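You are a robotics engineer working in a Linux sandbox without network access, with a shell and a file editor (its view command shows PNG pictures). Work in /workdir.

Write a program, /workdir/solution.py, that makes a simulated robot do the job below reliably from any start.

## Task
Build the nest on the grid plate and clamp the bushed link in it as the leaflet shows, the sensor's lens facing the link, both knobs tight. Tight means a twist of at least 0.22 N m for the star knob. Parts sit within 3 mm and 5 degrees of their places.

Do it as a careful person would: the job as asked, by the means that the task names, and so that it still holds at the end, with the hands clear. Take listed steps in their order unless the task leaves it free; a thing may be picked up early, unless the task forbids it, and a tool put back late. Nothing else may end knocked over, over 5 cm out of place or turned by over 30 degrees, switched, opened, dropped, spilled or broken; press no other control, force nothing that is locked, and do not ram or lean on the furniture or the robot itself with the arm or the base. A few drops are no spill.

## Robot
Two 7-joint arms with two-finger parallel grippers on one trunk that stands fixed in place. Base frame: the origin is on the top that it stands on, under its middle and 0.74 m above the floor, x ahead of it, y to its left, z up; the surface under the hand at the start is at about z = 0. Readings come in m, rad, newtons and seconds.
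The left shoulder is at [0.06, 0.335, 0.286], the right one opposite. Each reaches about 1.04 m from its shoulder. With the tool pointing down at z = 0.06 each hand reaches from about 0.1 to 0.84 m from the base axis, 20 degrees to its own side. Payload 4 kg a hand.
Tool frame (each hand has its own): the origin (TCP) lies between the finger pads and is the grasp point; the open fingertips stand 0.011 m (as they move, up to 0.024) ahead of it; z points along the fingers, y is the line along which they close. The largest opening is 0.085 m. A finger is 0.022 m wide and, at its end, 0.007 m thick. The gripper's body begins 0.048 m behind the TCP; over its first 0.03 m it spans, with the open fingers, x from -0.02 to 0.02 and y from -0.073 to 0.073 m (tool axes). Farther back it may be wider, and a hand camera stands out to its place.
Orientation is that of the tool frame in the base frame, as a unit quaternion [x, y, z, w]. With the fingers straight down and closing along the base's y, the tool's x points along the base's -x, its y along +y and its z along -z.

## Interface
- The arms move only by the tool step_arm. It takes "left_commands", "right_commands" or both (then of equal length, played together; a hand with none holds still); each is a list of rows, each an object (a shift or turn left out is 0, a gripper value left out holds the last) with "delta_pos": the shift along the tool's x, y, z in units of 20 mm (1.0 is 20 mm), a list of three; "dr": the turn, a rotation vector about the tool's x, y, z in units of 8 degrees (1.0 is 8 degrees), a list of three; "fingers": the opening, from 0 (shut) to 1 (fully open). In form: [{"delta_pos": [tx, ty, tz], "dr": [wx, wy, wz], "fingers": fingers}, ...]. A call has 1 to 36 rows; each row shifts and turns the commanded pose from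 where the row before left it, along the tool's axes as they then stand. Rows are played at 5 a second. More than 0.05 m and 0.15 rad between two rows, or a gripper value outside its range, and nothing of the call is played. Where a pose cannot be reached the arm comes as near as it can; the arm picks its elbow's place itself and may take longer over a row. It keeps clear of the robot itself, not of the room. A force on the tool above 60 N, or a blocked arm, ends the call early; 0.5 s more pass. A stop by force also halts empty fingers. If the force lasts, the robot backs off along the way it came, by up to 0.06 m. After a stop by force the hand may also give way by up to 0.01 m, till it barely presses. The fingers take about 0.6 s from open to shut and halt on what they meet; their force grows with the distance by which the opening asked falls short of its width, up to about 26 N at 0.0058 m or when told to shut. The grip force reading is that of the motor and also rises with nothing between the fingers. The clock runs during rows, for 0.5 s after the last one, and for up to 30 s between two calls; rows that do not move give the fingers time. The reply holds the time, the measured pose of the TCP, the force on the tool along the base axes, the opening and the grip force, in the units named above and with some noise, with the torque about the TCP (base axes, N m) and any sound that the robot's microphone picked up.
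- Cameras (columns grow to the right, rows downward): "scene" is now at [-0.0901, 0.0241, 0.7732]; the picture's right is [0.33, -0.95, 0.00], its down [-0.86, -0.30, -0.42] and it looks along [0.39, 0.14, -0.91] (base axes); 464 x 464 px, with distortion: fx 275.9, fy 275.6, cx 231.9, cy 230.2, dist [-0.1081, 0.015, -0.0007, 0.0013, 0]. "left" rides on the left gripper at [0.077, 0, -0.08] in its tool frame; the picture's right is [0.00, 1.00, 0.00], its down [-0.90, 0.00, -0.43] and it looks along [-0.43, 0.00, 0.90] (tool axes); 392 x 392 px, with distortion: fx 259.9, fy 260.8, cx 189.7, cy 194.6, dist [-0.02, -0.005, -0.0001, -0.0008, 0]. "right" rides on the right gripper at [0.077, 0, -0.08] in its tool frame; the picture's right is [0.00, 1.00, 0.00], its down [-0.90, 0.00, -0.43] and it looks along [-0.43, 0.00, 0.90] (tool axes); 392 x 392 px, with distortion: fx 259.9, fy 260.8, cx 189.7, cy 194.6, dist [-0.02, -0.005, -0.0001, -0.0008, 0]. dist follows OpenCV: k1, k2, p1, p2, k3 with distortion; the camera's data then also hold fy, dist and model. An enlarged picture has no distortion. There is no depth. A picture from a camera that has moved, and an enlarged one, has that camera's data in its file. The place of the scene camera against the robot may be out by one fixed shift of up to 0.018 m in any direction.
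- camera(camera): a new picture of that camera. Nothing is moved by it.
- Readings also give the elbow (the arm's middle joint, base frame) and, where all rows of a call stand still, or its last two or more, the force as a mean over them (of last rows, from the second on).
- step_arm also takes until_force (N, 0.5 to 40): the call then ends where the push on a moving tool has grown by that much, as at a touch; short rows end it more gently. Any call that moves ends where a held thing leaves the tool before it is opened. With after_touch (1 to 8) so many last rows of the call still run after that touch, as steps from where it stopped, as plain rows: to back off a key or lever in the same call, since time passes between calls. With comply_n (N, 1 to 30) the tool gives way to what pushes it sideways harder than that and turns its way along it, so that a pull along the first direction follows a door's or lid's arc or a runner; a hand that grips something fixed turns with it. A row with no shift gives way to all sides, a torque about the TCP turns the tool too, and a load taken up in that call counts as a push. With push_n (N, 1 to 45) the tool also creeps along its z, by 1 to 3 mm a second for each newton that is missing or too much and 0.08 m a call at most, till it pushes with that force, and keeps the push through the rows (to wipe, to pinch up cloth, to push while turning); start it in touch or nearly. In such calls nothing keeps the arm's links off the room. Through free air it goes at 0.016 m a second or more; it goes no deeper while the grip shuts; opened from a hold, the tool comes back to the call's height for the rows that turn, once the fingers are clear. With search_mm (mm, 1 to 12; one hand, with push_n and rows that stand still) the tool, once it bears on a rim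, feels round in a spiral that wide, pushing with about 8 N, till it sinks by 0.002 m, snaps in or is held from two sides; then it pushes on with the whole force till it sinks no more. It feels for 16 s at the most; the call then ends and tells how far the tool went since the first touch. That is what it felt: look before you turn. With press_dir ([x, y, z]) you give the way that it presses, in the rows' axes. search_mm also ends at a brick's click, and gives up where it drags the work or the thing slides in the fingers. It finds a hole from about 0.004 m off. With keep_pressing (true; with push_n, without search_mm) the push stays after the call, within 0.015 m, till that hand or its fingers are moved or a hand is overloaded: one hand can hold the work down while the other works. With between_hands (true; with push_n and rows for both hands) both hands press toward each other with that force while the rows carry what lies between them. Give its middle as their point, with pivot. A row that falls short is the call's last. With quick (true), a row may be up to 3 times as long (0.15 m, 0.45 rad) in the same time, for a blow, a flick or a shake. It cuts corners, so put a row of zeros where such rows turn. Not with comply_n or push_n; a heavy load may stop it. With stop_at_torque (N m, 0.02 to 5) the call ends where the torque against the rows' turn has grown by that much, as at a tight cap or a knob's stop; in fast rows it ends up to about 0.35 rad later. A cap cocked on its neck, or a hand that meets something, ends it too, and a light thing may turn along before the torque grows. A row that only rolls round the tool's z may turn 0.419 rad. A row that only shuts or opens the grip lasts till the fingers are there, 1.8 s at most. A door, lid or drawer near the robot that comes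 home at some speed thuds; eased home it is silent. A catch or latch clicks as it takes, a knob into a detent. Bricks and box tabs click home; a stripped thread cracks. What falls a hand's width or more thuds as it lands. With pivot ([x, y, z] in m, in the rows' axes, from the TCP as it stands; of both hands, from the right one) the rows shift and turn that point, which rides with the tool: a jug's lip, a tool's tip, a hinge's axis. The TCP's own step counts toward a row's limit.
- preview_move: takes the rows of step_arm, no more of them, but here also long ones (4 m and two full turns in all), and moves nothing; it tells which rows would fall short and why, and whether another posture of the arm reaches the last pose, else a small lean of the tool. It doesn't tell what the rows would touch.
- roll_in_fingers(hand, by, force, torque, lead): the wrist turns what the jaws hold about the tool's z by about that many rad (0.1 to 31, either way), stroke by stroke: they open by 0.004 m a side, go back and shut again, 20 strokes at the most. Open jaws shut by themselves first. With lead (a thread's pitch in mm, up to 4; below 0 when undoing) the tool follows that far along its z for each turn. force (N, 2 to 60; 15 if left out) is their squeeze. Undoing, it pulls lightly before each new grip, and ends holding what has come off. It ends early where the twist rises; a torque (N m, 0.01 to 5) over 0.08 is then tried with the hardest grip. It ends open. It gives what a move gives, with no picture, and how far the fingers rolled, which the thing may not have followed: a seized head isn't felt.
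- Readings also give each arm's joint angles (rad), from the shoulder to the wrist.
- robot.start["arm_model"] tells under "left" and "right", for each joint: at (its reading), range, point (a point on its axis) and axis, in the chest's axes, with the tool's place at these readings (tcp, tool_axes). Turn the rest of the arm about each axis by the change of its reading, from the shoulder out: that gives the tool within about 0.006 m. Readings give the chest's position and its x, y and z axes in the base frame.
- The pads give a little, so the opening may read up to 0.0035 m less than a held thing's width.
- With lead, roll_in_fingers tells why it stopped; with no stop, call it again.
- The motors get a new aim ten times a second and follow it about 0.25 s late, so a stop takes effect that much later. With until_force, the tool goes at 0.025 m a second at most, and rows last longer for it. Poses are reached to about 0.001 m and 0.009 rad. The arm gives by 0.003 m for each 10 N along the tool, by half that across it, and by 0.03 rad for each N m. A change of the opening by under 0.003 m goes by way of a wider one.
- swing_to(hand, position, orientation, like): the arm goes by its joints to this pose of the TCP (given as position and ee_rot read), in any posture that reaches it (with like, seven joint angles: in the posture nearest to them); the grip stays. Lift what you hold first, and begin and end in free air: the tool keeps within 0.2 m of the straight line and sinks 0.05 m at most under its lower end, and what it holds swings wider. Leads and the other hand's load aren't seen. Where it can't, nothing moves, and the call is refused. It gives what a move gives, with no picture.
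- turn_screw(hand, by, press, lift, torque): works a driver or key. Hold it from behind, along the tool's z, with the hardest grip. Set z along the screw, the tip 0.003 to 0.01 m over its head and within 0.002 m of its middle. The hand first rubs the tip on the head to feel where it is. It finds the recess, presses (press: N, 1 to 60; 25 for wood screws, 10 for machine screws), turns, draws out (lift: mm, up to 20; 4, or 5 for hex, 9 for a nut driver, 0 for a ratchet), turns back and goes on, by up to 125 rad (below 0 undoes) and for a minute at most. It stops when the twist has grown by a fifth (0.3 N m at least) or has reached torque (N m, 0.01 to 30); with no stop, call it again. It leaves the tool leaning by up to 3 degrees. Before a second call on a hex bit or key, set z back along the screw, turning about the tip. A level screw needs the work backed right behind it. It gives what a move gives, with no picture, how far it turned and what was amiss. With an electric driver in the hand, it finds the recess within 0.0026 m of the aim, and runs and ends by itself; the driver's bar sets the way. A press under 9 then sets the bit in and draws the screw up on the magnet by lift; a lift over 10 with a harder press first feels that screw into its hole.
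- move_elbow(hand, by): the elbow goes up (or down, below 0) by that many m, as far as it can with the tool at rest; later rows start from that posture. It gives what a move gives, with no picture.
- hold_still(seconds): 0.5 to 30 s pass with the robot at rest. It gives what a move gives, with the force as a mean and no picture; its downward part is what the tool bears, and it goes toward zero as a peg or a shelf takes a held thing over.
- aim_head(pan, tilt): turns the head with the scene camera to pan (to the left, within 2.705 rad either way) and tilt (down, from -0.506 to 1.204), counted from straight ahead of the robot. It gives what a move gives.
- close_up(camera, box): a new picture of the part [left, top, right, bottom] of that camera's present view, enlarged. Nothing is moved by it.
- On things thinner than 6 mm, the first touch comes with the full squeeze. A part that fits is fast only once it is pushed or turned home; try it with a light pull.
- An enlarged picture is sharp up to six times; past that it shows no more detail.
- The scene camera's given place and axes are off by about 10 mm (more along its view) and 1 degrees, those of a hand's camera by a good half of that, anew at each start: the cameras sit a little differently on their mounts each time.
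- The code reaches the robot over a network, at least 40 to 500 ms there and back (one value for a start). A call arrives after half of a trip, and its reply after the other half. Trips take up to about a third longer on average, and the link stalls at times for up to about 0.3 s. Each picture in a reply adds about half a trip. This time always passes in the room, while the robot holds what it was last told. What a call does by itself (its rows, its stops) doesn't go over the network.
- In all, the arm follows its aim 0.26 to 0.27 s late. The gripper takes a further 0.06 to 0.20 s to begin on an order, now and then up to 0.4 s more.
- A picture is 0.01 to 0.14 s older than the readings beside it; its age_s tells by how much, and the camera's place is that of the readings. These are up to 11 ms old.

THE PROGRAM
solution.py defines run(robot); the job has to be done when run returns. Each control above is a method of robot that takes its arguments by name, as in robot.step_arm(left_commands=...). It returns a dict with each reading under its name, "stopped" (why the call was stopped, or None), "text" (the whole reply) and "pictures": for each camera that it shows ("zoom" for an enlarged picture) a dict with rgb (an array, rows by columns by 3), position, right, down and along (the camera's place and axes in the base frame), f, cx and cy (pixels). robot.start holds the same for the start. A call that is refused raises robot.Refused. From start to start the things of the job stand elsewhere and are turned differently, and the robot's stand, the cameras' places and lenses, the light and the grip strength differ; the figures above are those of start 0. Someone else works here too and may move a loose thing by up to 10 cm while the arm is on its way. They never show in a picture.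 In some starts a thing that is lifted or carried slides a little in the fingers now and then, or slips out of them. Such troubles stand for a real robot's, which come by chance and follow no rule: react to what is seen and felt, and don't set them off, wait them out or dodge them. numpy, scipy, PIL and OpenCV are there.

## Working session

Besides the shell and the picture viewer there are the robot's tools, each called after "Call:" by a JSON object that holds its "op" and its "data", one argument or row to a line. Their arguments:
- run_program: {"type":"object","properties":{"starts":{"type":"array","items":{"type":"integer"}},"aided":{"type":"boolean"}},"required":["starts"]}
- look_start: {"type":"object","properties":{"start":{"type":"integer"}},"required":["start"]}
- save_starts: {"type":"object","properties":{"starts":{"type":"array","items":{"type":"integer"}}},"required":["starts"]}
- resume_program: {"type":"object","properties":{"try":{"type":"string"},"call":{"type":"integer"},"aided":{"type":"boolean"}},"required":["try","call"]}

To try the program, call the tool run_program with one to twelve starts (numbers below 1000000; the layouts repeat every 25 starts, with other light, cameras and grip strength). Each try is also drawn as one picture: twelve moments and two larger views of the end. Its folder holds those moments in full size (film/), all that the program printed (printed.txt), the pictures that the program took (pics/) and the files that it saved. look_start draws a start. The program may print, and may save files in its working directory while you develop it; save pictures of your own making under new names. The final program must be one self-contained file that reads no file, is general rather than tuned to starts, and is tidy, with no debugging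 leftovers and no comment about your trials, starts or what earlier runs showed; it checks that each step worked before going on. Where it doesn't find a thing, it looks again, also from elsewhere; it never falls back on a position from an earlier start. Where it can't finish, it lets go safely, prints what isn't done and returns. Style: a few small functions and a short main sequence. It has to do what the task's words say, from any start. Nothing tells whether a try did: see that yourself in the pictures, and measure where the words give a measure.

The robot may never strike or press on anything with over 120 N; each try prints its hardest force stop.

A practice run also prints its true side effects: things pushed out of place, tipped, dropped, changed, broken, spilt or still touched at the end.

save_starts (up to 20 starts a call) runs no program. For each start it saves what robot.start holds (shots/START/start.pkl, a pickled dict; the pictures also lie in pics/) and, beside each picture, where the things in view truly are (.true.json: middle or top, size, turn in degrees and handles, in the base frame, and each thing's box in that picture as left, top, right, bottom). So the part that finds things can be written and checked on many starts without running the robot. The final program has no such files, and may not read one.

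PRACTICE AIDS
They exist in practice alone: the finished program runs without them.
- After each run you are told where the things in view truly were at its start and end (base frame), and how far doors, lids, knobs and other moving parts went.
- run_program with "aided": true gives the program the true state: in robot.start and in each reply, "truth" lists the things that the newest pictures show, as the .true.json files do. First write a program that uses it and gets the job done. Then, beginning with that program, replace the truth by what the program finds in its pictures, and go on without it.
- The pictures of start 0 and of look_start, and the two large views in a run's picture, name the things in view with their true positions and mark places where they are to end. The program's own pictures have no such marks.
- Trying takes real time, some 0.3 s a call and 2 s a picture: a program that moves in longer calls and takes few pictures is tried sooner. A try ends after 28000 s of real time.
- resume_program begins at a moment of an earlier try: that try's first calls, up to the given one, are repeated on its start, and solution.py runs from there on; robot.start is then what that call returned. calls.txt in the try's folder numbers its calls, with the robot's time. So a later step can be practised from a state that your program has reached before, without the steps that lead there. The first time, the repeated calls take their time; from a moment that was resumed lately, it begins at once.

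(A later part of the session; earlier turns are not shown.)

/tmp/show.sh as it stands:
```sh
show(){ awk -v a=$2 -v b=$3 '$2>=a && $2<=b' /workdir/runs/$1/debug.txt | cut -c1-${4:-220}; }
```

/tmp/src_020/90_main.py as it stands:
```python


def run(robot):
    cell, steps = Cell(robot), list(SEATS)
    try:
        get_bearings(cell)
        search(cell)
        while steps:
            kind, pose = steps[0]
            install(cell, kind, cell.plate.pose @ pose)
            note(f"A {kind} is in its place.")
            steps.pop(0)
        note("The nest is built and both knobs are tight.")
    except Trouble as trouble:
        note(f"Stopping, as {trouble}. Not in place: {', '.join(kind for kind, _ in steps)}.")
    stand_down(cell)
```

```bash
cd /workdir; cat src/80_steps.py src/90_main.py
```

```text
# ---------------------------------------------------------------- taking a part

def sight(cell, arm, part):
    """Checks from above that the part is still there, and where exactly."""
    study(cell, arm, arm.look())
    if part in cell.parts:
        share, seen = refit(cell, part, [close_up(arm, part)], 3 * MM if part.upright else MM)
        if share > FAINT:
            part.pose = seen.pose if KINDS[part.kind].period == 360 else nearest_twin(part.kind, seen.pose, part.pose)
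            return
        cell.lose(part)
    raise Trouble(f"the {part.kind} is not where it was")


def take(cell, plan):
    """Grips the part."""
    _, part, arm, hold, _ = plan
    arm.other.park()
    if abs(arm.opening - hold.opening) > 1.5 * MM:
        arm.set_fingers(hold.opening)
    arm.travel(shift(z=HOVER) @ part.pose @ hold.pose)
    sight(cell, arm, part)
    goal = part.pose @ hold.pose
    if arm.off(shift(z=HOVER) @ goal) > 0.02 or np.isinf(hand_costs(cell, part, hold, goal[None], np.inf)[0]):
        raise Trouble(f"the {part.kind} needs another grip")
    arm.glide(shift(z=0.03) @ goal, 0.01)
    touched = arm.glide(goal, 5 * MM, until_force=5)
    if arm.off(goal) < (3 if touched else 7) * MM:
        arm.set_fingers(0)
    if not 0.5 * hold.width < arm.opening < min(hold.width + 3 * MM, hold.opening - MM):
        arm.failures.append(goal)
        cell.lose(part)
        arm.withdraw(hold.opening)
        raise Trouble(f"the fingers did not close on the {part.kind}")
    # The jaws centre and square the part; the other errors of the tool's pose stay in the grip.
    errors = twist_of(inverse(arm.pose) @ goal) * (1, 0, 1, 0, 1, part.kind == "link")
    arm.load, arm.hold, arm.grip = part, hold, nudge(errors) @ inverse(hold.pose)


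def grip_guesses(arm, view):
    """Poses that the held part may have slid or rolled into, the likeliest first."""
    kind, middle = arm.load.kind, place(arm.grip, arm.load.shape.middle)
    lines = {tuple(line[:3, :3].round(3).ravel()): line[:3, :3] for line, *_ in GRIPS[kind]}
    attitudes = [arm.grip[:3, :3]] + [(line @ DOWN[:3, :3]).T for line in lines.values()]
    poses = []
    for attitude in attitudes:
        for tilt in range(0, 360, 6):
            pose = turn("y", tilt)
            pose[:3, :3] = pose[:3, :3] @ attitude
            pose = shift(*middle) @ pose @ shift(*-arm.load.shape.middle)
            pose[1, 3] *= attitude is attitudes[0]      # the jaws centre what they square
            poses.append(view.tool @ pose)
    slides = lattice(0.016, 2 * MM)[:, (0, 2, 1)] @ view.tool[:3, :3].T
    return [pose for _, pose in scan(arm.load.shape, poses, [view], slides, 2 * MM, KINDS[kind].tint)[:8]]


def see_grip(arm):
    """Looks at the held part and corrects the grip if it has shifted. Returns whether it had."""
    part = arm.load
    view = arm.look(place(arm.pose @ arm.grip, part.shape.middle), part.shape.radius + 0.02)
    expected = view.tool @ arm.grip
    spreads = np.array([4 * MM, MM, 4 * MM, 0.02, 0.15, {"link": 0.08, "knob": 0.3}.get(part.kind, 0.02)])
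    fit_from = lambda pose: fit(part.shape, pose, [view], spreads, COARSE, view.tool)
    merit = lambda pair: pair[1]
    pose, share = fit(part.shape, expected, [view], spreads * (0.1, 0.5, 0.1, 0.5, 0.1, 1), FINE, view.tool)
    pose, share = max((pose, share + 0.05), fit_from(expected), key=merit)
    if share < SURE:
        pose, share = max((pose, share + 0.08), *map(fit_from, grip_guesses(arm, view)), key=merit)
    if share < LIKELY:
        raise Trouble(f"the {part.kind} does not show well in the fingers")
    pose = nearest_twin(part.kind, pose, expected)
    points = part.shape.edges[:, :3] * (1 if KINDS[part.kind].period >= 180 else UP)
    moves = np.linalg.norm(view.project(place(pose, points)) - view.project(place(expected, points)), axis=1)
    if moves.max() / view.scale(pose[:3, 3]) < 1.5 * MM:
        return False
    arm.grip = inverse(view.tool) @ pose
    arm.hold = arm.hold._replace(pose=inverse(arm.grip))
    return True


# ---------------------------------------------------------------- putting it down

def bring(arm, goals):
    """Carries the held part to just above its best goal. Returns that goal and whether it is the seat."""
    part = arm.load
    for _ in range(3):
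        cost, index = best_goal(arm, part, arm.hold, goals, goals.costs.max() + 50)
        if np.isinf(cost):
            break
        target, seating = goals.poses[index], index < goals.seats
        arm.travel(shift(z=ENTRY[part.kind] * seating + 0.025) @ target @ inverse(arm.grip))
        if not seating or not see_grip(arm):
            return target, seating
    raise Trouble(f"the {part.kind} cannot be put down as it is held")


def let_go(arm):
    part, arm.load = arm.load, None
    part.pose = arm.pose @ arm.grip
    arm.withdraw(arm.hold.opening)
    return part


def set_down(cell, arm, target):
    """Lowers the held part until it stands on something, and leaves it there."""
    goal = target @ inverse(arm.grip)
    arm.glide(shift(z=-0.025) @ goal, 4 * MM, until_force=3)
    part = let_go(arm)
    cell.stopovers.append(part.middle)
    part.upright = lean(target) < 3 and abs(part.pose[2, 3]) < 3 * MM
    if part.upright:
        part.pose = shift(*part.pose[:2, 3]) @ turn("z", heading(part.pose))
    else:
        cell.lose(part)
        inspect(cell, part)


def press_home(arm, target):
    """Lowers the held part into its seat, feeling for the way in. Lifts it off again if that fails."""
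    entry, depth = ENTRY[arm.load.kind], THREAD * (arm.load.kind == "knob")
    height = lambda: (arm.pose @ arm.grip)[2, 3] - target[2, 3]
    goal = target @ inverse(arm.grip)
    arm.glide(shift(z=entry + 4 * MM) @ goal, 0.01)
    arm.glide(shift(z=-1.5 * MM) @ goal, 2 * MM, until_force=6)
    for _ in range(2):
        if height() > depth + 1.5 * MM:
            arm.play([], rests=3, push_n=9, search_mm=3, press_dir=(-arm.pose[2, :3]).tolist())
    if height() > depth + 1.5 * MM:
        arm.failures.append(goal)
        arm.glide(shift(z=entry + 0.025 - height()) @ arm.aim, 5 * MM)
        return False
    centred = shift(z=height() + 0.3 * MM) @ goal
    if not depth and arm.off(centred) > 1.2 * MM:
        arm.glide(centred, MM, until_force=9)
    return True


def tighten(arm, target):
    """Spins the held knob down its stud until the twist rises to the torque."""
    knob, arm.load = arm.load, None
    for _ in range(8):
        stopped = arm.command("roll_in_fingers", by=20, force=20, torque=KNOB_TORQUE, lead=THREAD_PITCH)
        knob.pose = target @ shift(z=(arm.pose @ arm.grip)[2, 3] - target[2, 3])
        tight = "torque asked" in str(stopped)
        if tight or apart(knob.pose, target) > ENTRY["knob"] or knob.pose[2, 3] < target[2, 3] - 3 * MM:
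            break
    arm.withdraw(arm.opening)
    return tight


def misfit(cell, part, seat, views):
    """What the views show to be wrong with a part in its seat; None if nothing is."""
    part.pose, part.upright, period = seat, False, KINDS[part.kind].period
    middle, reading = part.middle, refit(cell, part, views, 2 * MM)
    if reading.share < SURE and period >= 180:
        spins = [seat @ turn("z", yaw) for yaw in range(-90, 90, 2)]
        part.pose = scan(part.shape, spins, views, np.zeros((1, 3)), 2 * MM, KINDS[part.kind].tint)[0][1]
        reading = max(reading, refit(cell, part, views, 2 * MM), key=lambda reading: reading.share)
    share, seen = reading
    yaw = (heading(inverse(seat) @ seen.pose) + period / 2) % period - period / 2 if period >= 180 else 0
    play = (3.5 if part.kind == "knob" else 2.3) * MM
    askew = np.linalg.norm(seen.middle - middle) > play or lean(seen.pose) > 4 or abs(yaw) > 3.5
    part.pose = seen.pose if askew else seat
    return "is not in its seat" if share < FAINT else "sits askew" if askew else None


def check_seat(cell, part, seat, view):
    """What is wrong with a part in its seat, if a second look from two sides bears it out."""
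    fault = misfit(cell, part, seat, [view])
    if fault and (views := two_views(cell, part.middle, part.shape.radius + 0.015)):
        fault = misfit(cell, part, seat, views)
    if fault == "is not in its seat":
        cell.lose(part)
    return fault


def settle(cell, arm, target):
    """Leaves the held part in its seat and looks whether it sits well there."""
    part = arm.load
    tight = tighten(arm, target) if part.kind == "knob" else let_go(arm)
    fault = check_seat(cell, part, target, close_up(arm, Thing(part.kind, target)))
    if fault or not tight:
        raise Trouble(f"the {part.kind} {fault or 'is not tight'}")
    part.placed = True


def review(cell):
    """Before clamping, looks whether the parts that can turn in their seats still point the right way."""
    for part in cell.of_kind("sensor") + cell.of_kind("strap"):
        stack = [part] + lying_on(cell, part)
        arm = all(other.kind != "knob" for other in stack) and vantage(cell, part.middle, 0.2)
        if arm and (fault := check_seat(cell, part, part.pose, close_up(arm, part))):
            for other in stack:
                other.placed = False
            raise Trouble(f"the {part.kind} {fault}")


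def deliver(cell, arm, goals):
    """Brings the gripped part into its seat, or to a stopover from where it can be taken better."""
    part = arm.load
    if part.kind == "knob" and goals.seats and apart(part.pose, goals.poses[0]) < THREAD - MM:
        return settle(cell, arm, goals.poses[0])        # it is on its thread already
    arm.glide(shift(z=HOVER) @ part.pose @ arm.hold.pose, 0.01)
    for _ in range(3):
        see_grip(arm)
        target, seating = bring(arm, goals)
        if not seating:
            return set_down(cell, arm, target)
        if press_home(arm, target):
            return settle(cell, arm, target)
    raise Trouble(f"the {part.kind} would not go home")


def unload(cell, arm):
    """Frees a hand of its part: on an open spot if it gets there, else straight down."""
    for drop in (0, 3 * MM, 8 * MM, 16 * MM):
        arm.load.pose = arm.pose @ arm.grip
        goals = goals_for(cell, arm.load, None, 0)
        try:
            return set_down(cell, arm, bring(arm, goals._replace(poses=shift(z=drop) @ goals.poses))[0])
        except Trouble as trouble:
            note(f"While freeing the {arm.side} hand: {trouble}")
            if arm.load is None:
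                return None
    return set_down(cell, arm, shift(z=-arm.pose[2, 3]) @ arm.pose @ arm.grip)


def locate(cell, kind):
    """Looks for whatever got lost. Returns whether a loose part of the kind is known."""
    for _ in range(2):
        if cell.trails or all(part.placed for part in cell.of_kind(kind)):
            search(cell)
    return not all(part.placed for part in cell.of_kind(kind))


def open_seats(cell):
    """The seats that are still to be filled, in their order."""
    return [(kind, pose) for kind, pose in SEATS
            if not any(part.placed and apart(part.pose, cell.plate.pose @ pose) < MM for part in cell.of_kind(kind))]


def install(cell, kind, pose):
    """Fills one seat, whatever regrips and searches that takes, unless an earlier one falls open."""
    for attempt in range(16):
        try:
            for arm in cell.arms:
                if arm.load is not None:
                    unload(cell, arm)
            if open_seats(cell)[0][1] is not pose:
                return
            if not locate(cell, kind):
                break
            if kind == "knob":
                review(cell)
            plan = next_plan(cell, kind, cell.plate.pose @ pose, attempt)
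            take(cell, plan)
            deliver(cell, plan.arm, plan.goals)
            if plan.part.placed:
                note(f"A {kind} is in its place.")
                return
        except Trouble as trouble:
            note(f"Another go at the {kind}: {trouble}")
    raise Trouble(f"no {kind} could be brought to its seat")


def stand_down(cell):
    """Empties the hands and takes them clear of the work."""
    for arm in cell.arms:
        try:
            if arm.load is not None:
                unload(cell, arm)
            arm.park()
        except Trouble as trouble:
            note(f"While standing down: {trouble}")


def run(robot):
    cell = Cell(robot)
    try:
        get_bearings(cell)
        search(cell)
        for _ in range(2 * len(SEATS)):
            if seats := open_seats(cell):
                install(cell, *seats[0])
    except Trouble as trouble:
        note(f"Stopping, as {trouble}.")
    stand_down(cell)
    undone = ", ".join(kind for kind, _ in open_seats(cell))
    note(f"Not in place: {undone}." if undone else "The nest is built and both knobs are tight.")
```

Call:
{"op": "run_program", "data": {
  "starts": [25,26,27,29,30,31]
}}

```text
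start 25: the program ran to its end; ended at 1231 s after 426 calls; force stops 0; side effects: none; picture: runs/022_start25/film.png
truly, at the start (base frame, m): rest pad middle [0.247, 0.39, 0.019], turned 144.0 degrees; rest pad middle [0.23, 0.643, 0.019], turned -126.0 degrees; part sensor middle [0.612, 0.585, 0.03], turned -53.0 degrees; locating pin middle [0.56, 0.433, 0.03], turned 92.0 degrees; heel post middle [0.355, 0.356, 0.027], turned -50.0 degrees; heel post middle [0.482, 0.149, 0.027], turned 15.0 degrees; alloy link middle [0.185, -0.186, 0.017], turned -103.0 degrees; orange bush middle [0.325, 0.672, 0.018], turned -85.0 degrees; clamp strap middle [0.542, -0.169, 0.006], turned 42.0 degrees; thick washer middle [0.484, 0.515, 0.011], turned -107.0 degrees; clamp strap middle [0.315, -0.244, 0.006], turned 13.0 degrees; thick washer middle [0.467, 0.458, 0.011], turned -107.0 degrees; star knob middle [0.183, 0.156, 0.011], turned 83.0 degrees; star knob middle [0.416, -0.264, 0.011], turned -97.0 degrees; leaflet middle [0.619, 0.176, 0.133], turned -93.0 degrees; blue parts board middle [0.325, 0.495, 0.011], turned -90.0 degrees
truly, at the end (base frame, m): rest pad middle [0.254, 0.2, 0.037], turned -108.0 degrees; rest pad middle [0.305, 0.25, 0.037], turned 129.0 degrees; rest pad middle [0.305, 0.15, 0.037], turned 173.0 degrees; part sensor middle [0.355, 0.301, 0.048], turned -91.0 degrees; alloy link middle [0.285, 0.2, 0.073], turned -90.0 degrees; orange bush middle [0.305, 0.2, 0.081], turned -100.0 degrees; clamp strap middle [0.355, 0.151, 0.078], turned 90.0 degrees; thick washer middle [0.354, 0.15, 0.087], turned 175.0 degrees; clamp strap middle [0.355, 0.25, 0.078], turned 90.0 degrees; star knob middle [0.355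, 0.15, 0.101], turned 33.0 degrees; star knob middle [0.355, 0.25, 0.101], turned -46.0 degrees; figure seven punch middle [0.309, -0.77, 0.03], turned -90.0 degrees; blue parts board middle [0.325, 0.495, 0.011], turned -90.0 degrees; figure one punch middle [0.361, -0.77, 0.03], turned -90.0 degrees; figure two punch middle [0.361, -0.81, 0.03], turned -90.0 degrees; type block middle [0.335, -0.85, 0.01], turned -90.0 degrees
1231 The nest is built and both knobs are tight.
t 1231.3 real 1392 calls 426

start 26: the program ran to its end; ended at 1729 s after 618 calls; force stops 0; side effects: none; picture: runs/022_start26/film.png
truly, at the start (base frame, m): rest pad middle [0.498, 0.483, 0.019], turned -109.0 degrees; rest pad middle [0.151, 0.358, 0.019], turned 40.0 degrees; part sensor middle [0.49, 0.182, 0.03], turned 119.0 degrees; locating pin middle [0.47, 0.303, 0.03], turned 52.0 degrees; locating pin middle [0.572, 0.485, 0.03], turned -151.0 degrees; heel post middle [0.483, 0.382, 0.027], turned -78.0 degrees; heel post middle [0.168, 0.188, 0.027], turned -56.0 degrees; alloy link middle [0.177, -0.151, 0.017], turned 60.0 degrees; orange bush middle [0.189, 0.241, 0.018], turned -12.0 degrees; clamp strap middle [0.358, -0.079, 0.006], turned -4.0 degrees; thick washer middle [0.424, 0.469, 0.011], turned -97.0 degrees; clamp strap middle [0.448, -0.064, 0.006], turned -49.0 degrees; thick washer middle [0.416, 0.409, 0.011], turned -97.0 degrees; star knob middle [0.466, -0.217, 0.011], turned 13.0 degrees; star knob middle [0.353, -0.228, 0.011], turned 163.0 degrees; blue parts board middle [0.325, 0.445, 0.011], turned -90.0 degrees
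truly, at the end (base frame, m): part sensor middle [0.355, 0.25, 0.048], turned -89.0 degrees; alloy link middle [0.285, 0.15, 0.073], turned -90.0 degrees; orange bush middle [0.305, 0.151, 0.081], turned 34.0 degrees; clamp strap middle [0.354, 0.1, 0.078], turned 90.0 degrees; clamp strap middle [0.355, 0.199, 0.078], turned -90.0 degrees; thick washer middle [0.355, 0.1, 0.087], turned -97.0 degrees; star knob middle [0.355, 0.1, 0.101], turned 61.0 degrees; star knob middle [0.355, 0.2, 0.101], turned -165.0 degrees; figure seven punch middle [0.309, -0.82, 0.03], turned -90.0 degrees; blue parts board middle [0.325, 0.445, 0.011], turned -90.0 degrees; figure one punch middle [0.361, -0.82, 0.03], turned -90.0 degrees; type block middle [0.335, -0.9, 0.01], turned -90.0 degrees; washer stand middle [0.42, 0.439, 0.006], turned -97.0 degrees
194 The pad is no longer where it was.
194 Another go at the pad: the pad is not where it was
288 Another go at the pad: the pad slipped out of the fingers
330 Another go at the pad: the pad cannot be put down as it is held
330 While freeing the left hand: the pad cannot be put down as it is held
330 While freeing the left hand: the pad cannot be put down as it is held
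568 Another go at the pad: the pad would not go home
744 Another go at the pad: the pad would not go home
966 Another go at the sensor: the sensor slipped out of the fingers
969 Trying another viewpoint: the right arm was held up: stopped (right hand): the held thing left the tool; the commanded pose is now the measured one
1729 The nest is built and both knobs are tight.
t 1728.9 real 2013 calls 618

start 27: the program ran to its end; ended at 1285 s after 435 calls; force stops 0; side effects: none; picture: runs/022_start27/film.png
truly, at the start (base frame, m): rest pad middle [0.264, 0.307, 0.019], turned -45.0 degrees; rest pad middle [0.401, 0.584, 0.019], turned 8.0 degrees; rest pad middle [0.463, 0.395, 0.019], turned 142.0 degrees; part sensor middle [0.422, 0.235, 0.03], turned 112.0 degrees; locating pin middle [0.515, 0.426, 0.03], turned 65.0 degrees; locating pin middle [0.45, 0.522, 0.03], turned -169.0 degrees; heel post middle [0.156, 0.362, 0.027], turned 10.0 degrees; heel post middle [0.116, 0.274, 0.027], turned -90.0 degrees; alloy link middle [0.299, -0.186, 0.017], turned -101.0 degrees; orange bush middle [0.428, 0.308, 0.018], turned 49.0 degrees; clamp strap middle [0.156, -0.124, 0.006], turned -22.0 degrees; thick washer middle [0.397, 0.529, 0.011], turned -96.0 degrees; clamp strap middle [0.401, -0.059, 0.006], turned 0.0 degrees; thick washer middle [0.39, 0.469, 0.011], turned -96.0 degrees; star knob middle [0.131, 0.154, 0.011], turned -34.0 degrees; star knob middle [0.406, -0.176, 0.011], turned 49.0 degrees
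truly, at the end (base frame, m): part sensor middle [0.305, 0.25, 0.048], turned -90.0 degrees; locating pin middle [0.255, 0.05, 0.048], turned -70.0 degrees; alloy link middle [0.234, 0.15, 0.073], turned -90.0 degrees; orange bush middle [0.255, 0.15, 0.081], turned -26.0 degrees; clamp strap middle [0.305, 0.101, 0.078], turned 90.0 degrees; clamp strap middle [0.304, 0.199, 0.078], turned 90.0 degrees; thick washer middle [0.305, 0.1, 0.087], turned 173.0 degrees; star knob middle [0.305, 0.1, 0.101], turned -108.0 degrees; star knob middle [0.305, 0.2, 0.101], turned 52.0 degrees; blue parts board middle [0.275, 0.445, 0.011], turned -90.0 degrees; washer stand middle [0.393, 0.499, 0.006], turned -96.0 degrees
1285 The nest is built and both knobs are tight.
t 1284.6 real 1351 calls 435

start 29: the program ran to its end; ended at 1203 s after 432 calls; force stops 0; side effects: none; picture: runs/022_start29/film.png
truly, at the start (base frame, m): rest pad middle [0.56, 0.511, 0.019], turned -23.0 degrees; rest pad middle [0.404, 0.377, 0.019], turned -53.0 degrees; part sensor middle [0.388, 0.645, 0.03], turned 52.0 degrees; locating pin middle [0.463, 0.673, 0.03], turned 48.0 degrees; heel post middle [0.42, 0.272, 0.027], turned -62.0 degrees; heel post middle [0.198, 0.665, 0.027], turned -158.0 degrees; alloy link middle [0.112, -0.027, 0.017], turned -87.0 degrees; orange bush middle [0.057, 0.574, 0.018], turned 30.0 degrees; clamp strap middle [0.332, -0.101, 0.006], turned 145.0 degrees; thick washer middle [0.386, 0.532, 0.011], turned -73.0 degrees; clamp strap middle [0.394, -0.259, 0.006], turned 163.0 degrees; thick washer middle [0.404, 0.475, 0.011], turned -73.0 degrees; star knob middle [0.243, -0.203, 0.011], turned -163.0 degrees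; star knob middle [0.505, -0.114, 0.011], turned -14.0 degrees; leaflet middle [0.57, 0.174, 0.133], turned -90.0 degrees; washer stand middle [0.395, 0.504, 0.006], turned -73.0 degrees
truly, at the end (base frame, m): part sensor middle [0.305, 0.3, 0.048], turned -90.0 degrees; heel post middle [0.355, 0.15, 0.045], turned -77.0 degrees; heel post middle [0.355, 0.25, 0.045], turned 52.0 degrees; alloy link middle [0.235, 0.2, 0.073], turned -90.0 degrees; orange bush middle [0.255, 0.2, 0.081], turned -60.0 degrees; clamp strap middle [0.305, 0.25, 0.078], turned -90.0 degrees; clamp strap middle [0.305, 0.15, 0.078], turned -90.0 degrees; thick washer middle [0.305, 0.151, 0.087], turned -159.0 degrees; star knob middle [0.305, 0.15, 0.101], turned -132.0 degrees; star knob middle [0.305, 0.25, 0.101], turned 2.0 degrees; blue parts board middle [0.275, 0.495, 0.011], turned -90.0 degrees; figure one punch middle [0.311, -0.77, 0.03], turned -90.0 degrees; type block middle [0.285, -0.85, 0.01], turned -90.0 degrees; washer stand middle [0.395, 0.504, 0.006], turned -73.0 degrees
1203 The nest is built and both knobs are tight.
t 1203.2 real 1396 calls 432

start 30: the program ran to its end; ended at 1088 s after 419 calls; force stops 0; side effects: none; picture: runs/022_start30/film.png
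truly, at the start (base frame, m): rest pad middle [0.419, 0.577, 0.019], turned -169.0 degrees; rest pad middle [0.505, 0.446, 0.019], turned -82.0 degrees; part sensor middle [0.191, 0.347, 0.03], turned -79.0 degrees; locating pin middle [0.297, 0.58, 0.03], turned -172.0 degrees; heel post middle [0.37, 0.612, 0.027], turned 103.0 degrees; heel post middle [0.437, 0.413, 0.027], turned -100.0 degrees; alloy link middle [0.233, -0.262, 0.017], turned 89.0 degrees; orange bush middle [0.111, 0.199, 0.018], turned -84.0 degrees; clamp strap middle [0.311, -0.138, 0.006], turned 2.0 degrees; thick washer middle [0.372, 0.424, 0.011], turned -81.0 degrees; clamp strap middle [0.417, 0.257, 0.006], turned -1.0 degrees; thick washer middle [0.381, 0.365, 0.011], turned -81.0 degrees; star knob middle [0.484, -0.162, 0.011], turned 123.0 degrees; star knob middle [0.358, -0.296, 0.011], turned 172.0 degrees; leaflet middle [0.564, 0.15, 0.133], turned -90.0 degrees; blue parts board middle [0.275, 0.445, 0.011], turned -90.0 degrees
truly, at the end (base frame, m): part sensor middle [0.305, 0.25, 0.048], turned -90.0 degrees; locating pin middle [0.255, 0.05, 0.048], turned -7.0 degrees; locating pin middle [0.255, 0.25, 0.048], turned 20.0 degrees; alloy link middle [0.235, 0.15, 0.073], turned -90.0 degrees; orange bush middle [0.255, 0.15, 0.081], turned -84.0 degrees; clamp strap middle [0.305, 0.2, 0.078], turned 90.0 degrees; thick washer middle [0.305, 0.1, 0.087], turned -81.0 degrees; clamp strap middle [0.304, 0.1, 0.078], turned -90.0 degrees; star knob middle [0.305, 0.2, 0.101], turned 152.0 degrees; star knob middle [0.305, 0.1, 0.101], turned -158.0 degrees; blue parts board middle [0.275, 0.445, 0.011], turned -90.0 degrees; washer stand middle [0.376, 0.395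, 0.006], turned -81.0 degrees
1088 The nest is built and both knobs are tight.
t 1087.5 real 1247 calls 419

start 31: the program ran to its end; ended at 1600 s after 565 calls; force stops 0; side effects: none; picture: runs/022_start31/film.png
truly, at the start (base frame, m): rest pad middle [0.248, 0.374, 0.019], turned -131.0 degrees; rest pad middle [0.52, 0.445, 0.019], turned -73.0 degrees; rest pad middle [0.471, 0.629, 0.019], turned -141.0 degrees; part sensor middle [0.114, 0.269, 0.03], turned 9.0 degrees; locating pin middle [0.442, 0.385, 0.03], turned -4.0 degrees; heel post middle [0.426, 0.529, 0.013], turned -92.0 degrees; heel post middle [0.4, 0.424, 0.027], turned -94.0 degrees; alloy link middle [0.175, -0.093, 0.017], turned -71.0 degrees; orange bush middle [0.509, 0.561, 0.018], turned 100.0 degrees; clamp strap middle [0.49, -0.122, 0.006], turned 20.0 degrees; thick washer middle [0.435, 0.565, 0.011], turned -90.0 degrees; clamp strap middle [0.299, -0.066, 0.006], turned -165.0 degrees; thick washer middle [0.435, 0.505, 0.011], turned -90.0 degrees; star knob middle [0.323, -0.244, 0.011], turned -14.0 degrees; star knob middle [0.392, -0.261, 0.011], turned -13.0 degrees; blue parts board middle [0.325, 0.495, 0.011], turned -90.0 degrees
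truly, at the end (base frame, m): part sensor middle [0.355, 0.3, 0.048], turned -90.0 degrees; alloy link middle [0.285, 0.2, 0.073], turned -90.0 degrees; orange bush middle [0.305, 0.2, 0.081], turned 85.0 degrees; clamp strap middle [0.355, 0.15, 0.078], turned 90.0 degrees; clamp strap middle [0.355, 0.25, 0.078], turned -90.0 degrees; thick washer middle [0.355, 0.15, 0.087], turned -114.0 degrees; star knob middle [0.355, 0.15, 0.101], turned -1.0 degrees; star knob middle [0.355, 0.25, 0.101], turned -11.0 degrees; figure seven punch middle [0.309, -0.77, 0.03], turned -90.0 degrees; blue parts board middle [0.325, 0.495, 0.011], turned -90.0 degrees; figure one punch middle [0.361, -0.77, 0.03], turned -90.0 degrees; figure two punch middle [0.361, -0.81, 0.03], turned -90.0 degrees; type block middle [0.335, -0.85, 0.01], turned -90.0 degrees; washer stand middle [0.434, 0.535, 0.006], turned -89.0 degrees
328 Another go at the pad: the pad slipped out of the fingers
668 Another go at the post: the post slipped out of the fingers
1600 The nest is built and both knobs are tight.
t 1599.9 real 2027 calls 565
```

View /workdir/runs/022_start26/film.png

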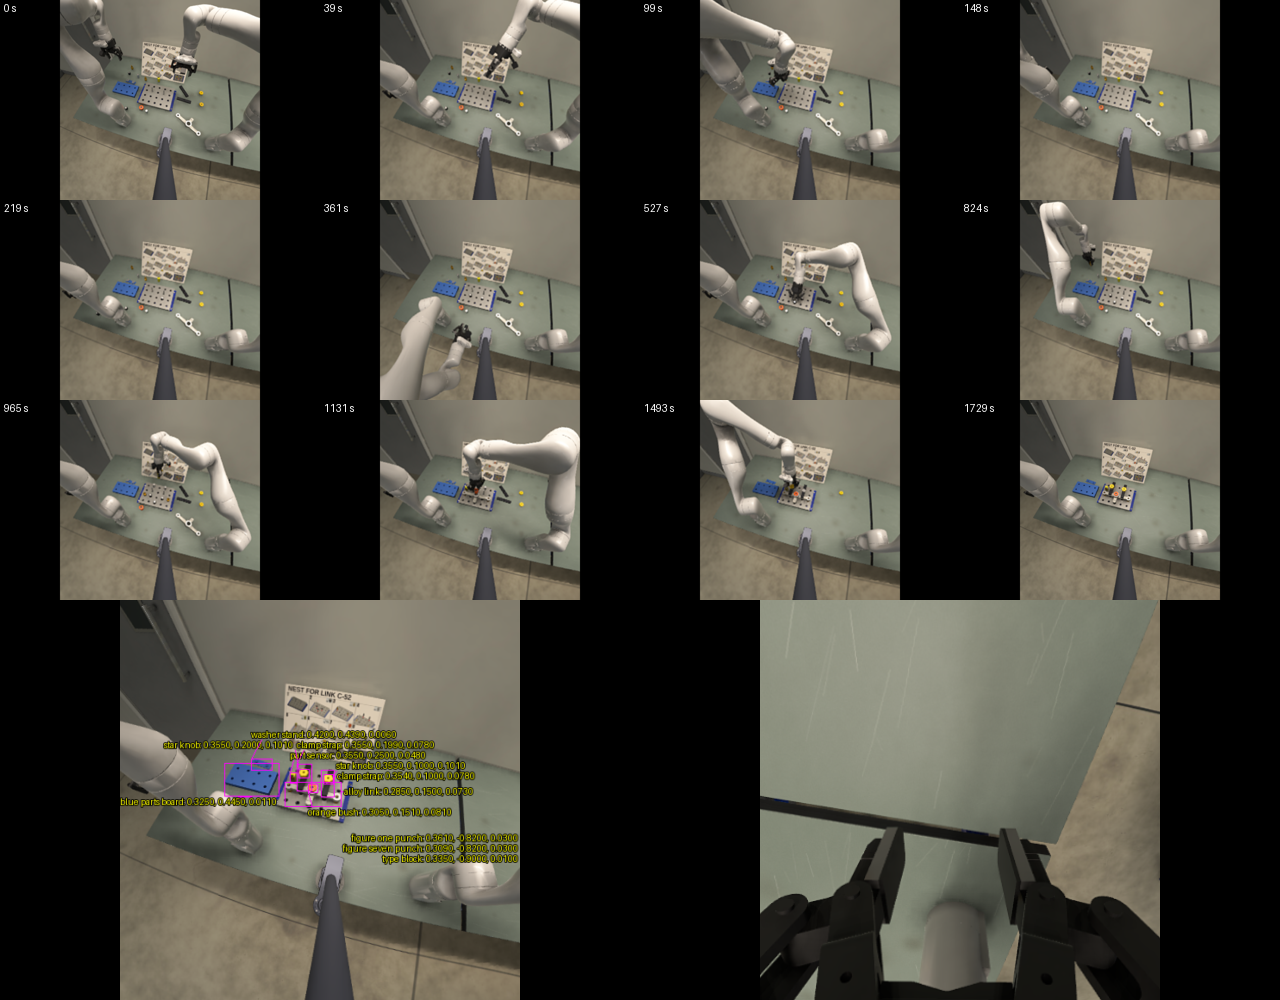

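```bash
cd /workdir; . /tmp/show.sh; show 022_start26 270 780 200
```

```text
  369   272  61       #130 swing_to {} [ 520.3 -382.3  211.3] F [0.6, 0.0, -0.5] open 34.0 None
  371   274  61       #131 swing_to {} [ 343.  -591.6  224.3] F [-0.9, 0.3, 0.2] open 34.0 None
  372   277  61       #132 swing_to {} [ 113.5 -627.1  223. ] F [0.8, -0.1, 0.5] open 34.0 None
  373   278  61       #133 step_arm {} [113.9 628.2 223. ] F [0.4, 0.5, 0.6] open 33.6 None
  375   280  61       #134 swing_to {} [ 57.6 574.7  82. ] F [0.6, -1.3, -0.5] open 33.6 None
  375   280  61   travel left [0.058 0.575 0.082] off 0.6 dt 2.3 
  375   280  61 > sight  left pad[ 41.2 571.5  19.2] l179 h13
  377   280  62 study left [] []
  378   280  63     refit 0.70 pad[ 41.1 571.1  18.8] l180 h26 d [-0.2 -0.5 -0.4] dh 13.3
  379   283  63       #137 step_arm {} [ 58.3 575.8  61. ] F [0.5, 1.1, 0.1] open 33.6 None
  381   285  63       #138 step_arm {'until_force': 5} [ 57.  574.5  30.8] F [1.0, 0.1, -0.2] open 33.6 None
  381   286  63       #139 step_arm {} [ 57.  574.6  31. ] F [0.3, 0.1, 1.3] open 24.0 None
  383   288  63       #140 step_arm {} [ 57.4 575.7  82. ] F [0.2, 0.0, -0.9] open 0.0 stopped in row 8 (left hand): the held thing left the tool; the commanded pose is now the measured one
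  383   288  63 NOTE Another go at the pad: the pad slipped out of the fingers
  383   288  63 > search 
  385   291  63   travel left [0.067 0.589 0.221] off 0.5 dt 2.8 dq 0.17
  389   292  65 study left [] ['pad']
  389   292  65 > suspects  left []
  392   292  66 < suspects [0.79 pad[ 42.7 569.2  17.2] l178 h37]
  392   292  66 > inspect  pad[ 42.7 569.2  17.2] l178 h37
  393   297  66   travel left [0.07  0.576 0.131] off 0.5 dt 4.4 dq 0.03
  396   301  67   travel left [0.023 0.59  0.131] off 0.5 dt 4.4 dq 0.07
  403   301  68   inspected [pad[ 42.9 569.7  18.7] l180 h-6]
  403   301  68 > next_plan  pad  1
  415   301  68 < next_plan plan pad[ 42.9 569.7  18.7] l180 h-6 left cost 46.9 hold 5.9 slant 40 w24 open 34
  415   301  68 > take  plan pad[ 42.9 569.7  18.7] l180 h-6 left cost 46.9 hold 5.9 slant 40 w24 open 34
  423   320  68       #150 step_arm {} [ 22.5 589.8 130.9] F [-0.4, 0.8, 0.2] open 33.7 None
  425   322  68       #151 swing_to {} [ 53.3 583.3  80.9] F [-0.4, 0.0, 0.8] open 33.7 None
  425   322  68   travel left [0.053 0.583 0.081] off 0.6 dt 2.6 
  425   322  68 > sight  left pad[ 42.9 569.7  18.7] l180 h-6
  428   322  69 study left [] []
  429   322  70     refit 0.69 pad[ 43.  569.6  18.8] l180 h36 d [ 0.1 -0.1  0.1] dh 41.8
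  430   324  70       #154 step_arm {} [ 52.8 583.4  61.4] F [-0.1, -0.3, -0.3] open 33.7 None
  431   327  70       #155 step_arm {'until_force': 5} [ 52.9 583.3  31.5] F [-0.6, 0.1, 0.7] open 33.7 None
  432   328  70       #156 step_arm {} [ 52.8 583.2  31.7] F [0.2, 0.0, -0.2] open 23.9 None
  434   330  70 > see_grip left
  435   330  71     inhand 0.74 [ 0.1 -0.2 -0. ] [ 0.1 -0.3 -0.3]
  435   330  71     inhand 0.74 [ 0.2 -0.3 -0.3] [ 0.3 -0.6 -0.3]
  435   330  71 < see_grip False
  435   330  71 > bring left 
  435   330  71 NOTE Another go at the pad: the pad cannot be put down as it is held
  435   330  71 > unload  left
  436   330  71 > bring left 
  436   330  71 NOTE While freeing the left hand: the pad cannot be put down as it is held
  437   330  71 > bring left 
  437   330  71 NOTE While freeing the left hand: the pad cannot be put down as it is held
  438   330  71 > bring left 
  464   355  71   travel left [0.035 0.155 0.06 ] off 0.6 dt 25.0 
  464   355  71 < bring [, False]
  464   355  71 > set_down  left 
  467   358  71       #164 step_arm {'until_force': 3} [ 36.4 154.5  29.1] F [-1.0, 0.0, 0.6] open 23.9 stopped in row 10 (left hand): the force on the tool changed by as much as was asked; the comman
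  468   359  71       #165 step_arm {} [ 36.9 155.   30.2] F [1.4, 0.0, 2.8] open 34.0 None
  469   361  71       #166 step_arm {} [ 36.7 155.6  78.8] F [0.4, 0.8, -0.4] open 34.0 None
  469   361  71 > inspect  pad[ 51.  159.2  14.5] l90 h-105
  479   375  71   travel left [0.059 0.132 0.128] off 0.7 dt 13.9 dq 0.04
  486   384  72   travel left [-0.012  0.151  0.177] off 0.8 dt 8.2 dq 0.16
  493   384  73   inspected [pad[ 51.1 159.3  11.6] l89 h166]
  493   384  73 > search 
  493   384  73 > next_plan  pad  2
  505   384  73 < next_plan plan pad[ 51.1 159.3  11.6] l89 h166 right cost 12.4 hold 2.8 slant 49 w24 open 34
  505   384  73 > take  plan pad[ 51.1 159.3  11.6] l89 h166 right cost 12.4 hold 2.8 slant 49 w24 open 34
  514   402  73       #176 swing_to {} [-12.1 151.3 188.5] F [0.6, -0.4, 0.5] open 85.3 None
  517   406  73       #177 swing_to {} [150.5 131.8 194.6] F [0.7, 0.4, -0.8] open 85.3 None
  519   409  73       #178 swing_to {} [292.3 255.2 202.5] F [-0.2, 0.6, -0.9] open 85.3 None
  521   412  73       #179 swing_to {} [294.9 469.4 211.8] F [-0.4, 0.5, 0.3] open 85.3 None
  523   416  73       #180 swing_to {} [113.3 627.6 222.9] F [0.0, 0.2, -0.5] open 85.3 None
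  525   418  73       #181 swing_to {} [ 336.7 -519.9  189.9] F [0.1, 0.3, 1.4] open 34.0 None
  527   421  73       #182 swing_to {} [ 433.7 -273.3  160.9] F [1.5, -0.3, -0.5] open 34.0 None
  529   424  73       #183 swing_to {} [336.7  -3.9 136.6] F [-0.2, 0.8, 0.6] open 34.0 None
  530   426  73       #184 swing_to {} [ 74.  153.  118.6] F [-0.2, 0.2, 0.0] open 34.0 None
  531   427  73       #185 swing_to {} [ 74.6 153.6  74.9] F [-0.1, 0.6, 0.2] open 34.0 None
  531   427  73   travel right [0.074 0.153 0.076] off 0.8 dt 11.8 
  531   427  73 > sight  right pad[ 51.1 159.3  11.6] l89 h166
  532   427  74 study right [] []
  534   427  75     refit 0.72 pad[ 51.4 159.   11.9] l89 h166 d [ 0.3 -0.3  0.3] dh 0.5
  534   430  75       #188 step_arm {} [ 74.7 153.3  57.3] F [-0.4, -0.5, -0.9] open 34.0 None
  536   432  75       #189 step_arm {'until_force': 5} [ 75.2 152.1  26.3] F [0.2, -0.2, -0.3] open 34.0 None
  537   433  75       #190 step_arm {} [ 75.2 152.1  26.5] F [-0.2, 0.8, 0.4] open 23.7 None
  538   435  75 > see_grip right
  539   435  76     inhand 0.77 [ 0.2  0.2 -0. ] [-0.1 -0.1  0.5]
  539   435  76     inhand 0.79 [ 0.6  0.2 -0.5] [-0.3 -0.4  0.3]
  539   435  76 < see_grip False
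  539   435  76 > bring right 
  550   445  76   travel right [0.241 0.15  0.101] off 0.6 dt 10.2 
  550   445  76 > see_grip right
  551   445  77     inhand 0.34 [-0.1  0.1 -0.1] [-0.  -0.2  0. ]
  551   445  77     inhand 0.83 [3.  0.2 2.2] [-0.1 -3.3  0.1]
  551   445  77 < see_grip True
  553   447  77   travel right [0.243 0.15  0.105] off 0.2 dt 1.6 
  553   447  77 > see_grip right
  554   447  78     inhand 0.82 [-0.  -0.   0.2] [ 0.   0.5 -0. ]
  554   447  78     inhand 0.88 [-0.2 -0.1  0.8] [-0.1  1.4  0. ]
  554   447  78 < see_grip False
  554   447  78 < bring [, True]
  554   447  78 > press_home right 
  555   449  78       #200 step_arm {} [242.4 148.8  83.1] F [-0.5, 0.0, -0.9] open 23.7 None
  558   452  78       #201 step_arm {'until_force': 6} [242.4 150.   68. ] F [-0.5, 0.1, 0.0] open 23.7 stopped in row 11 (right hand): the force on the tool changed by as much as was asked; the comma
  575   469  78       #202 step_arm {'push_n': 9, 'search_mm': 3} [240.2 149.3  67.3] F [6.2, 2.8, 8.3] open 23.7 None
  591   486  78       #203 step_arm {'push_n': 9, 'search_mm': 3} [241.8 149.5  68.1] F [0.4, 6.4, 4.4] open 23.7 None
  593   488  78       #204 step_arm {} [242.6 145.1  99.8] F [-0.3, 0.4, -1.0] open 23.7 None
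  593   488  78 < press_home False
  593   488  78 > see_grip right
  594   488  79     inhand 0.65 [-0.2  0.1  0.1] [ 0.  -1.  -0.1]
  594   488  79     inhand 0.90 [-1.4 -0.   1.6] [-0.2 -3.4  0.1]
  594   488  79 < see_grip False
  594   488  79 > bring right 
  604   499  79   travel right [0.266 0.15  0.105] off 0.5 dt 10.8 
  604   499  79 > see_grip right
  605   499  80     inhand 0.53 [0.5 0.2 0.5] [ 0.  -0.3 -0.1]
  605   499  80     inhand 0.88 [-1.2 -0.1  2.9] [ 0.  -4.1 -0. ]
  605   499  80 < see_grip False
  605   499  80 < bring [, True]
  605   499  80 > press_home right 
  607   501  80       #211 step_arm {} [265.7 150.1  83.9] F [-0.5, -0.7, -0.3] open 23.7 None
  608   503  80       #212 step_arm {'until_force': 6} [266.8 150.5  82.2] F [0.1, -0.3, 0.1] open 23.7 stopped in row 4 (right hand): the force on the tool changed by as much as was asked; the comman
  614   509  80       #213 step_arm {'push_n': 9, 'search_mm': 3} [271.2 149.6  69.1] F [-0.7, 0.1, -0.1] open 23.7 stopped in row 3 (right hand): it sank and bears again, or is held from two sides; t
  630   526  80       #214 step_arm {'push_n': 9, 'search_mm': 3} [268.4 148.9  68.5] F [1.1, 0.0, 7.0] open 23.7 None
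  632   529  80       #215 step_arm {} [266.2 149.2 101.6] F [0.2, -0.2, -1.6] open 23.7 None
  632   529  80 < press_home False
  632   529  80 > see_grip right
  634   529  81     inhand 0.80 [0.3 0.1 0.5] [-0.1 -0.8  0.3]
  634   529  81     inhand 0.86 [-0.3  0.1  1.9] [-0.3  0.1  0.3]
  634   529  81 < see_grip False
  634   529  81 > bring right 
  638   534  81   travel right [0.261 0.14  0.105] off 0.6 dt 4.9 
  638   534  81 > see_grip right
  639   534  82     inhand 0.81 [0.4 0.2 0.5] [-0.1 -0.5  0.3]
  639   534  82     inhand 0.85 [-0.2  0.1  1.5] [-0.4 -0.7  0.3]
  639   534  82 < see_grip False
  639   534  82 < bring [, True]
  639   534  82 > press_home right 
  641   536  82       #220 step_arm {} [260.5 139.4  83.9] F [-0.5, -0.1, -1.0] open 23.7 None
  643   538  82       #221 step_arm {'until_force': 6} [261.6 139.3  80.6] F [1.2, -0.6, -1.7] open 23.7 stopped in row 5 (right hand): the force on the tool changed by as much as was asked; the comma
  652   548  82       #222 step_arm {'push_n': 9, 'search_mm': 3} [260.2 139.2  68.8] F [0.5, -0.2, 0.5] open 23.7 stopped in row 3 (right hand): it sank and bears again, or is held from two sides; th
  668   566  82       #223 step_arm {'push_n': 9, 'search_mm': 3} [261.6 137.2  67.7] F [1.4, 4.4, 5.7] open 23.7 None
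  671   568  82       #224 step_arm {} [261.3 134.6 100.2] F [-1.1, 0.5, -1.2] open 23.7 None
  671   568  82 < press_home False
  671   568  82 NOTE Another go at the pad: the pad would not go home
  671   568  82 > unload  right
  671   568  82 > bring right 
  678   576  82   travel right [ 0.484 -0.348  0.073] off 0.7 dt 7.6 
  678   576  82 < bring [, False]
  678   576  82 > set_down  right 
  680   578  82       #228 step_arm {'until_force': 3} [ 484.1 -348.1   50. ] F [0.1, 0.3, 0.1] open 23.7 stopped in row 8 (right hand): the force on the tool changed by as much as was asked; the comm
  681   579  82       #229 step_arm {} [ 484.1 -348.4   49.9] F [0.3, -0.4, 0.1] open 33.9 None
  682   581  82       #230 step_arm {} [ 484.8 -347.5  100.9] F [0.0, 0.4, 0.1] open 33.9 None
  682   581  82 > next_plan  pad  3
  691   581  82 < next_plan plan pad[ 475.9 -339.9   19. ] l0 h-45 left cost 5.0 hold 1.4 slant 20 w24 open 34
  691   581  82 > take  plan pad[ 475.9 -339.9   19. ] l0 h-45 left cost 5.0 hold 1.4 slant 20 w24 open 34
  696   591  82       #231 swing_to {} [ 484.6 -347.5  120.8] F [0.2, 0.7, 0.1] open 33.9 None
  697   594  82       #232 swing_to {} [ 341.7 -570.4  183.6] F [0.1, -0.4, -1.2] open 33.9 None
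  699   596  82       #233 swing_to {} [ 113.7 -627.3  222.2] F [-1.1, -0.7, -0.7] open 33.9 None
  700   597  82       #234 step_arm {} [113.5 627.4 222.9] F [0.2, -0.7, -0.7] open 33.7 None
  703   601  82       #235 swing_to {} [323.3 638.6 248.1] F [0.2, 0.1, -0.1] open 33.7 None
  704   603  82       #236 swing_to {} [536.9 492.6 275.8] F [0.4, -0.7, -0.1] open 33.7 None
  706   606  82       #237 swing_to {} [642.2 204.2 303.4] F [0.2, -0.7, -0.2] open 33.7 None
  707   608  82       #238 swing_to {} [ 553.7 -135.6  332.4] F [0.3, 0.6, 0.5] open 33.7 None
  709   611  82       #239 swing_to {} [ 473.1 -334.8   95.4] F [-0.4, 0.1, -1.2] open 33.7 None
  709   611  82   travel left [ 0.473 -0.334  0.094] off 1.2 dt 13.7 
  709   611  82 > sight  left pad[ 475.9 -339.9   19. ] l0 h-45
  711   611  84     refit 0.74 pad[ 473.7 -337.8   19. ] l0 h-45 d [-2.3  2.2  0. ] dh 0.0
  711   611  84 study left [] []
  712   611  85     refit 0.74 pad[ 473.7 -337.8   19. ] l0 h-45 d [0. 0. 0.] dh 0.0
  714   614  85       #243 step_arm {} [ 469.9 -331.1   72.9] F [0.7, -0.1, 0.4] open 33.7 None
  716   617  85       #244 step_arm {'until_force': 5} [ 470.5 -332.4   42.9] F [-1.2, -0.1, 0.2] open 33.7 None
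  717   618  85       #245 step_arm {} [ 470.6 -332.3   42.8] F [0.0, 0.3, 0.4] open 23.6 None
  719   620  85 > see_grip left
  720   620  86     inhand 0.83 [ 0.1 -0.2 -0.1] [ 0.  -0.5  0. ]
  720   620  86     inhand 0.87 [ 0.6 -0.2 -0.9] [ 0.1 -1.1  0. ]
  720   620  86 < see_grip False
  720   620  86 > bring left 
  731   632  86   travel left [0.259 0.154 0.099] off 0.5 dt 11.7 
  731   632  86 > see_grip left
  733   632  87     inhand 0.75 [ 0.2 -0.2  0.5] [-0.  -1.2 -0.1]
  733   632  87     inhand 0.81 [-0.3 -0.2  1.3] [-0.  -1.2 -0. ]
  733   632  87 < see_grip False
  733   632  87 < bring [, True]
  733   632  87 > press_home left 
  735   634  87       #253 step_arm {} [259.5 154.3  78.6] F [0.0, -0.5, -1.0] open 23.6 None
  738   636  87       #254 step_arm {'until_force': 6} [259.8 155.   63.2] F [-0.4, -0.7, -0.2] open 23.6 stopped in row 10 (left hand): the force on the tool changed by as much as was asked; the comm
  746   644  87       #255 step_arm {'push_n': 9, 'search_mm': 3} [259.6 154.9  63.2] F [-0.4, -0.7, 0.8] open 23.6 stopped in row 3 (left hand): it sank and bears again, or is held from two sides; th
  753   650  87       #256 step_arm {'push_n': 9, 'search_mm': 3} [259.7 153.5  63.3] F [0.5, 0.5, 0.5] open 23.6 stopped in row 3 (left hand): it sank and bears again, or is held from two sides; the 
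  756   652  87       #257 step_arm {} [259.6 153.7  99.8] F [0.4, 0.0, 0.1] open 23.6 None
  756   652  87 < press_home False
  756   652  87 > see_grip left
  757   652  88     inhand 0.78 [ 0.3 -0.2  0.5] [-0.  -0.9 -0.1]
  757   652  88     inhand 0.82 [-0.2 -0.2  1.2] [-0.  -0.9 -0. ]
  757   652  88 < see_grip False
  757   652  88 > bring left 
  777   670  88   travel left [0.252 0.145 0.099] off 0.4 dt 18.2 
  777   670  88 > see_grip left
  778   670  89     inhand 0.73 [ 0.2 -0.2  0.5] [-0.1 -0.9 -0.1]
  778   670  89     inhand 0.80 [-0.4 -0.2  1.5] [-0.1 -0.8 -0. ]
  778   670  89 < see_grip False
  778   670  89 < bring [, True]
  778   670  89 > press_home left 
  780   672  89       #265 step_arm {} [251.3 144.6  78.1] F [-0.2, 0.1, -1.8] open 23.6 None
  783   675  89       #266 step_arm {'until_force': 6} [251.4 144.1  63.4] F [1.0, 0.5, 0.9] open 23.6 stopped in row 11 (left hand): the force on the tool changed by as much as was asked; the command
  792   683  89       #267 step_arm {'push_n': 9, 'search_mm': 3} [252.3 145.9  63.3] F [-1.0, -1.4, -0.4] open 23.6 stopped in row 3 (left hand): it sank and bears again, or is held from two sides; t
  803   692  89       #268 step_arm {'push_n': 9, 'search_mm': 3} [250.7 145.9  63.6] F [0.8, -0.1, 0.8] open 23.6 stopped in row 3 (left hand): it sank and bears again, or is held from two sides; the
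  805   695  89       #269 step_arm {} [250.2 145.9  98.6] F [-0.7, -0.4, -1.1] open 23.6 None
  805   695  89 < press_home False
  805   695  89 > see_grip left
  806   695  90     inhand 0.72 [ 0.3 -0.2  0.5] [-0.1 -1.  -0.1]
  807   695  90     inhand 0.77 [-0.4 -0.2  1.5] [-0.1 -1.  -0. ]
  807   695  90 < see_grip False
  807   695  90 > bring left 
  825   713  90   travel left [0.261 0.15  0.099] off 0.6 dt 18.5 
  825   713  90 > see_grip left
  826   713  91     inhand 0.71 [ 0.3 -0.1  0.5] [-0.1 -0.9 -0.2]
  826   713  91     inhand 0.78 [-0.3 -0.2  1.5] [-0.  -0.9 -0. ]
  826   713  91 < see_grip False
  826   713  91 < bring [, True]
  826   713  91 > press_home left 
  827   715  91       #276 step_arm {} [260.5 149.6  79.2] F [0.1, 0.3, -1.5] open 23.6 None
  830   718  91       #277 step_arm {'until_force': 6} [261.7 150.6  63.3] F [0.4, -0.2, 0.5] open 23.6 stopped in row 11 (left hand): the force on the tool changed by as much as was asked; the comman
  835   724  91       #278 step_arm {'push_n': 9, 'search_mm': 3} [261.8 149.1  63.3] F [-0.2, 0.2, 0.5] open 23.6 stopped in row 3 (left hand): it sank and bears again, or is held from two sides; the
  852   741  91       #279 step_arm {'push_n': 9, 'search_mm': 3} [260.4 149.5  63.2] F [0.2, -0.5, 7.0] open 23.6 None
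  854   744  91       #280 step_arm {} [260.4 150.2  96.7] F [0.1, 0.9, -0.6] open 23.6 None
  854   744  91 < press_home False
  854   744  91 NOTE Another go at the pad: the pad would not go home
  854   744  91 > unload  left
  854   744  91 > bring left 
  859   749  91   travel left [ 0.131 -0.039  0.068] off 0.5 dt 5.5 
  859   749  91 < bring [, False]
  859   749  91 > set_down  left 
  862   751  91       #284 step_arm {'until_force': 3} [131.5 -38.3  45.3] F [-0.2, 0.9, 0.6] open 23.6 stopped in row 8 (left hand): the force on the tool changed by as much as was asked; the command
  862   752  91       #285 step_arm {} [131.5 -38.3  45.2] F [-0.3, 0.2, 0.7] open 33.9 None
  864   755  91       #286 step_arm {} [131.4 -37.8  94.6] F [0.6, -0.2, 0.0] open 33.9 None
  864   755  91 > next_plan  pad  4
  884   755  91 < next_plan plan pad[125.5 -39.9  19. ] l0 h-150 left cost 8.4 hold 0.1 slant 10 w24 open 34
  884   755  91 > take  plan pad[125.5 -39.9  19. ] l0 h-150 left cost 8.4 hold 0.1 slant 10 w24 open 34
  897   777  91       #287 swing_to {} [130.9 -38.2 200.8] F [0.9, -0.4, 0.2] open 33.9 None
```

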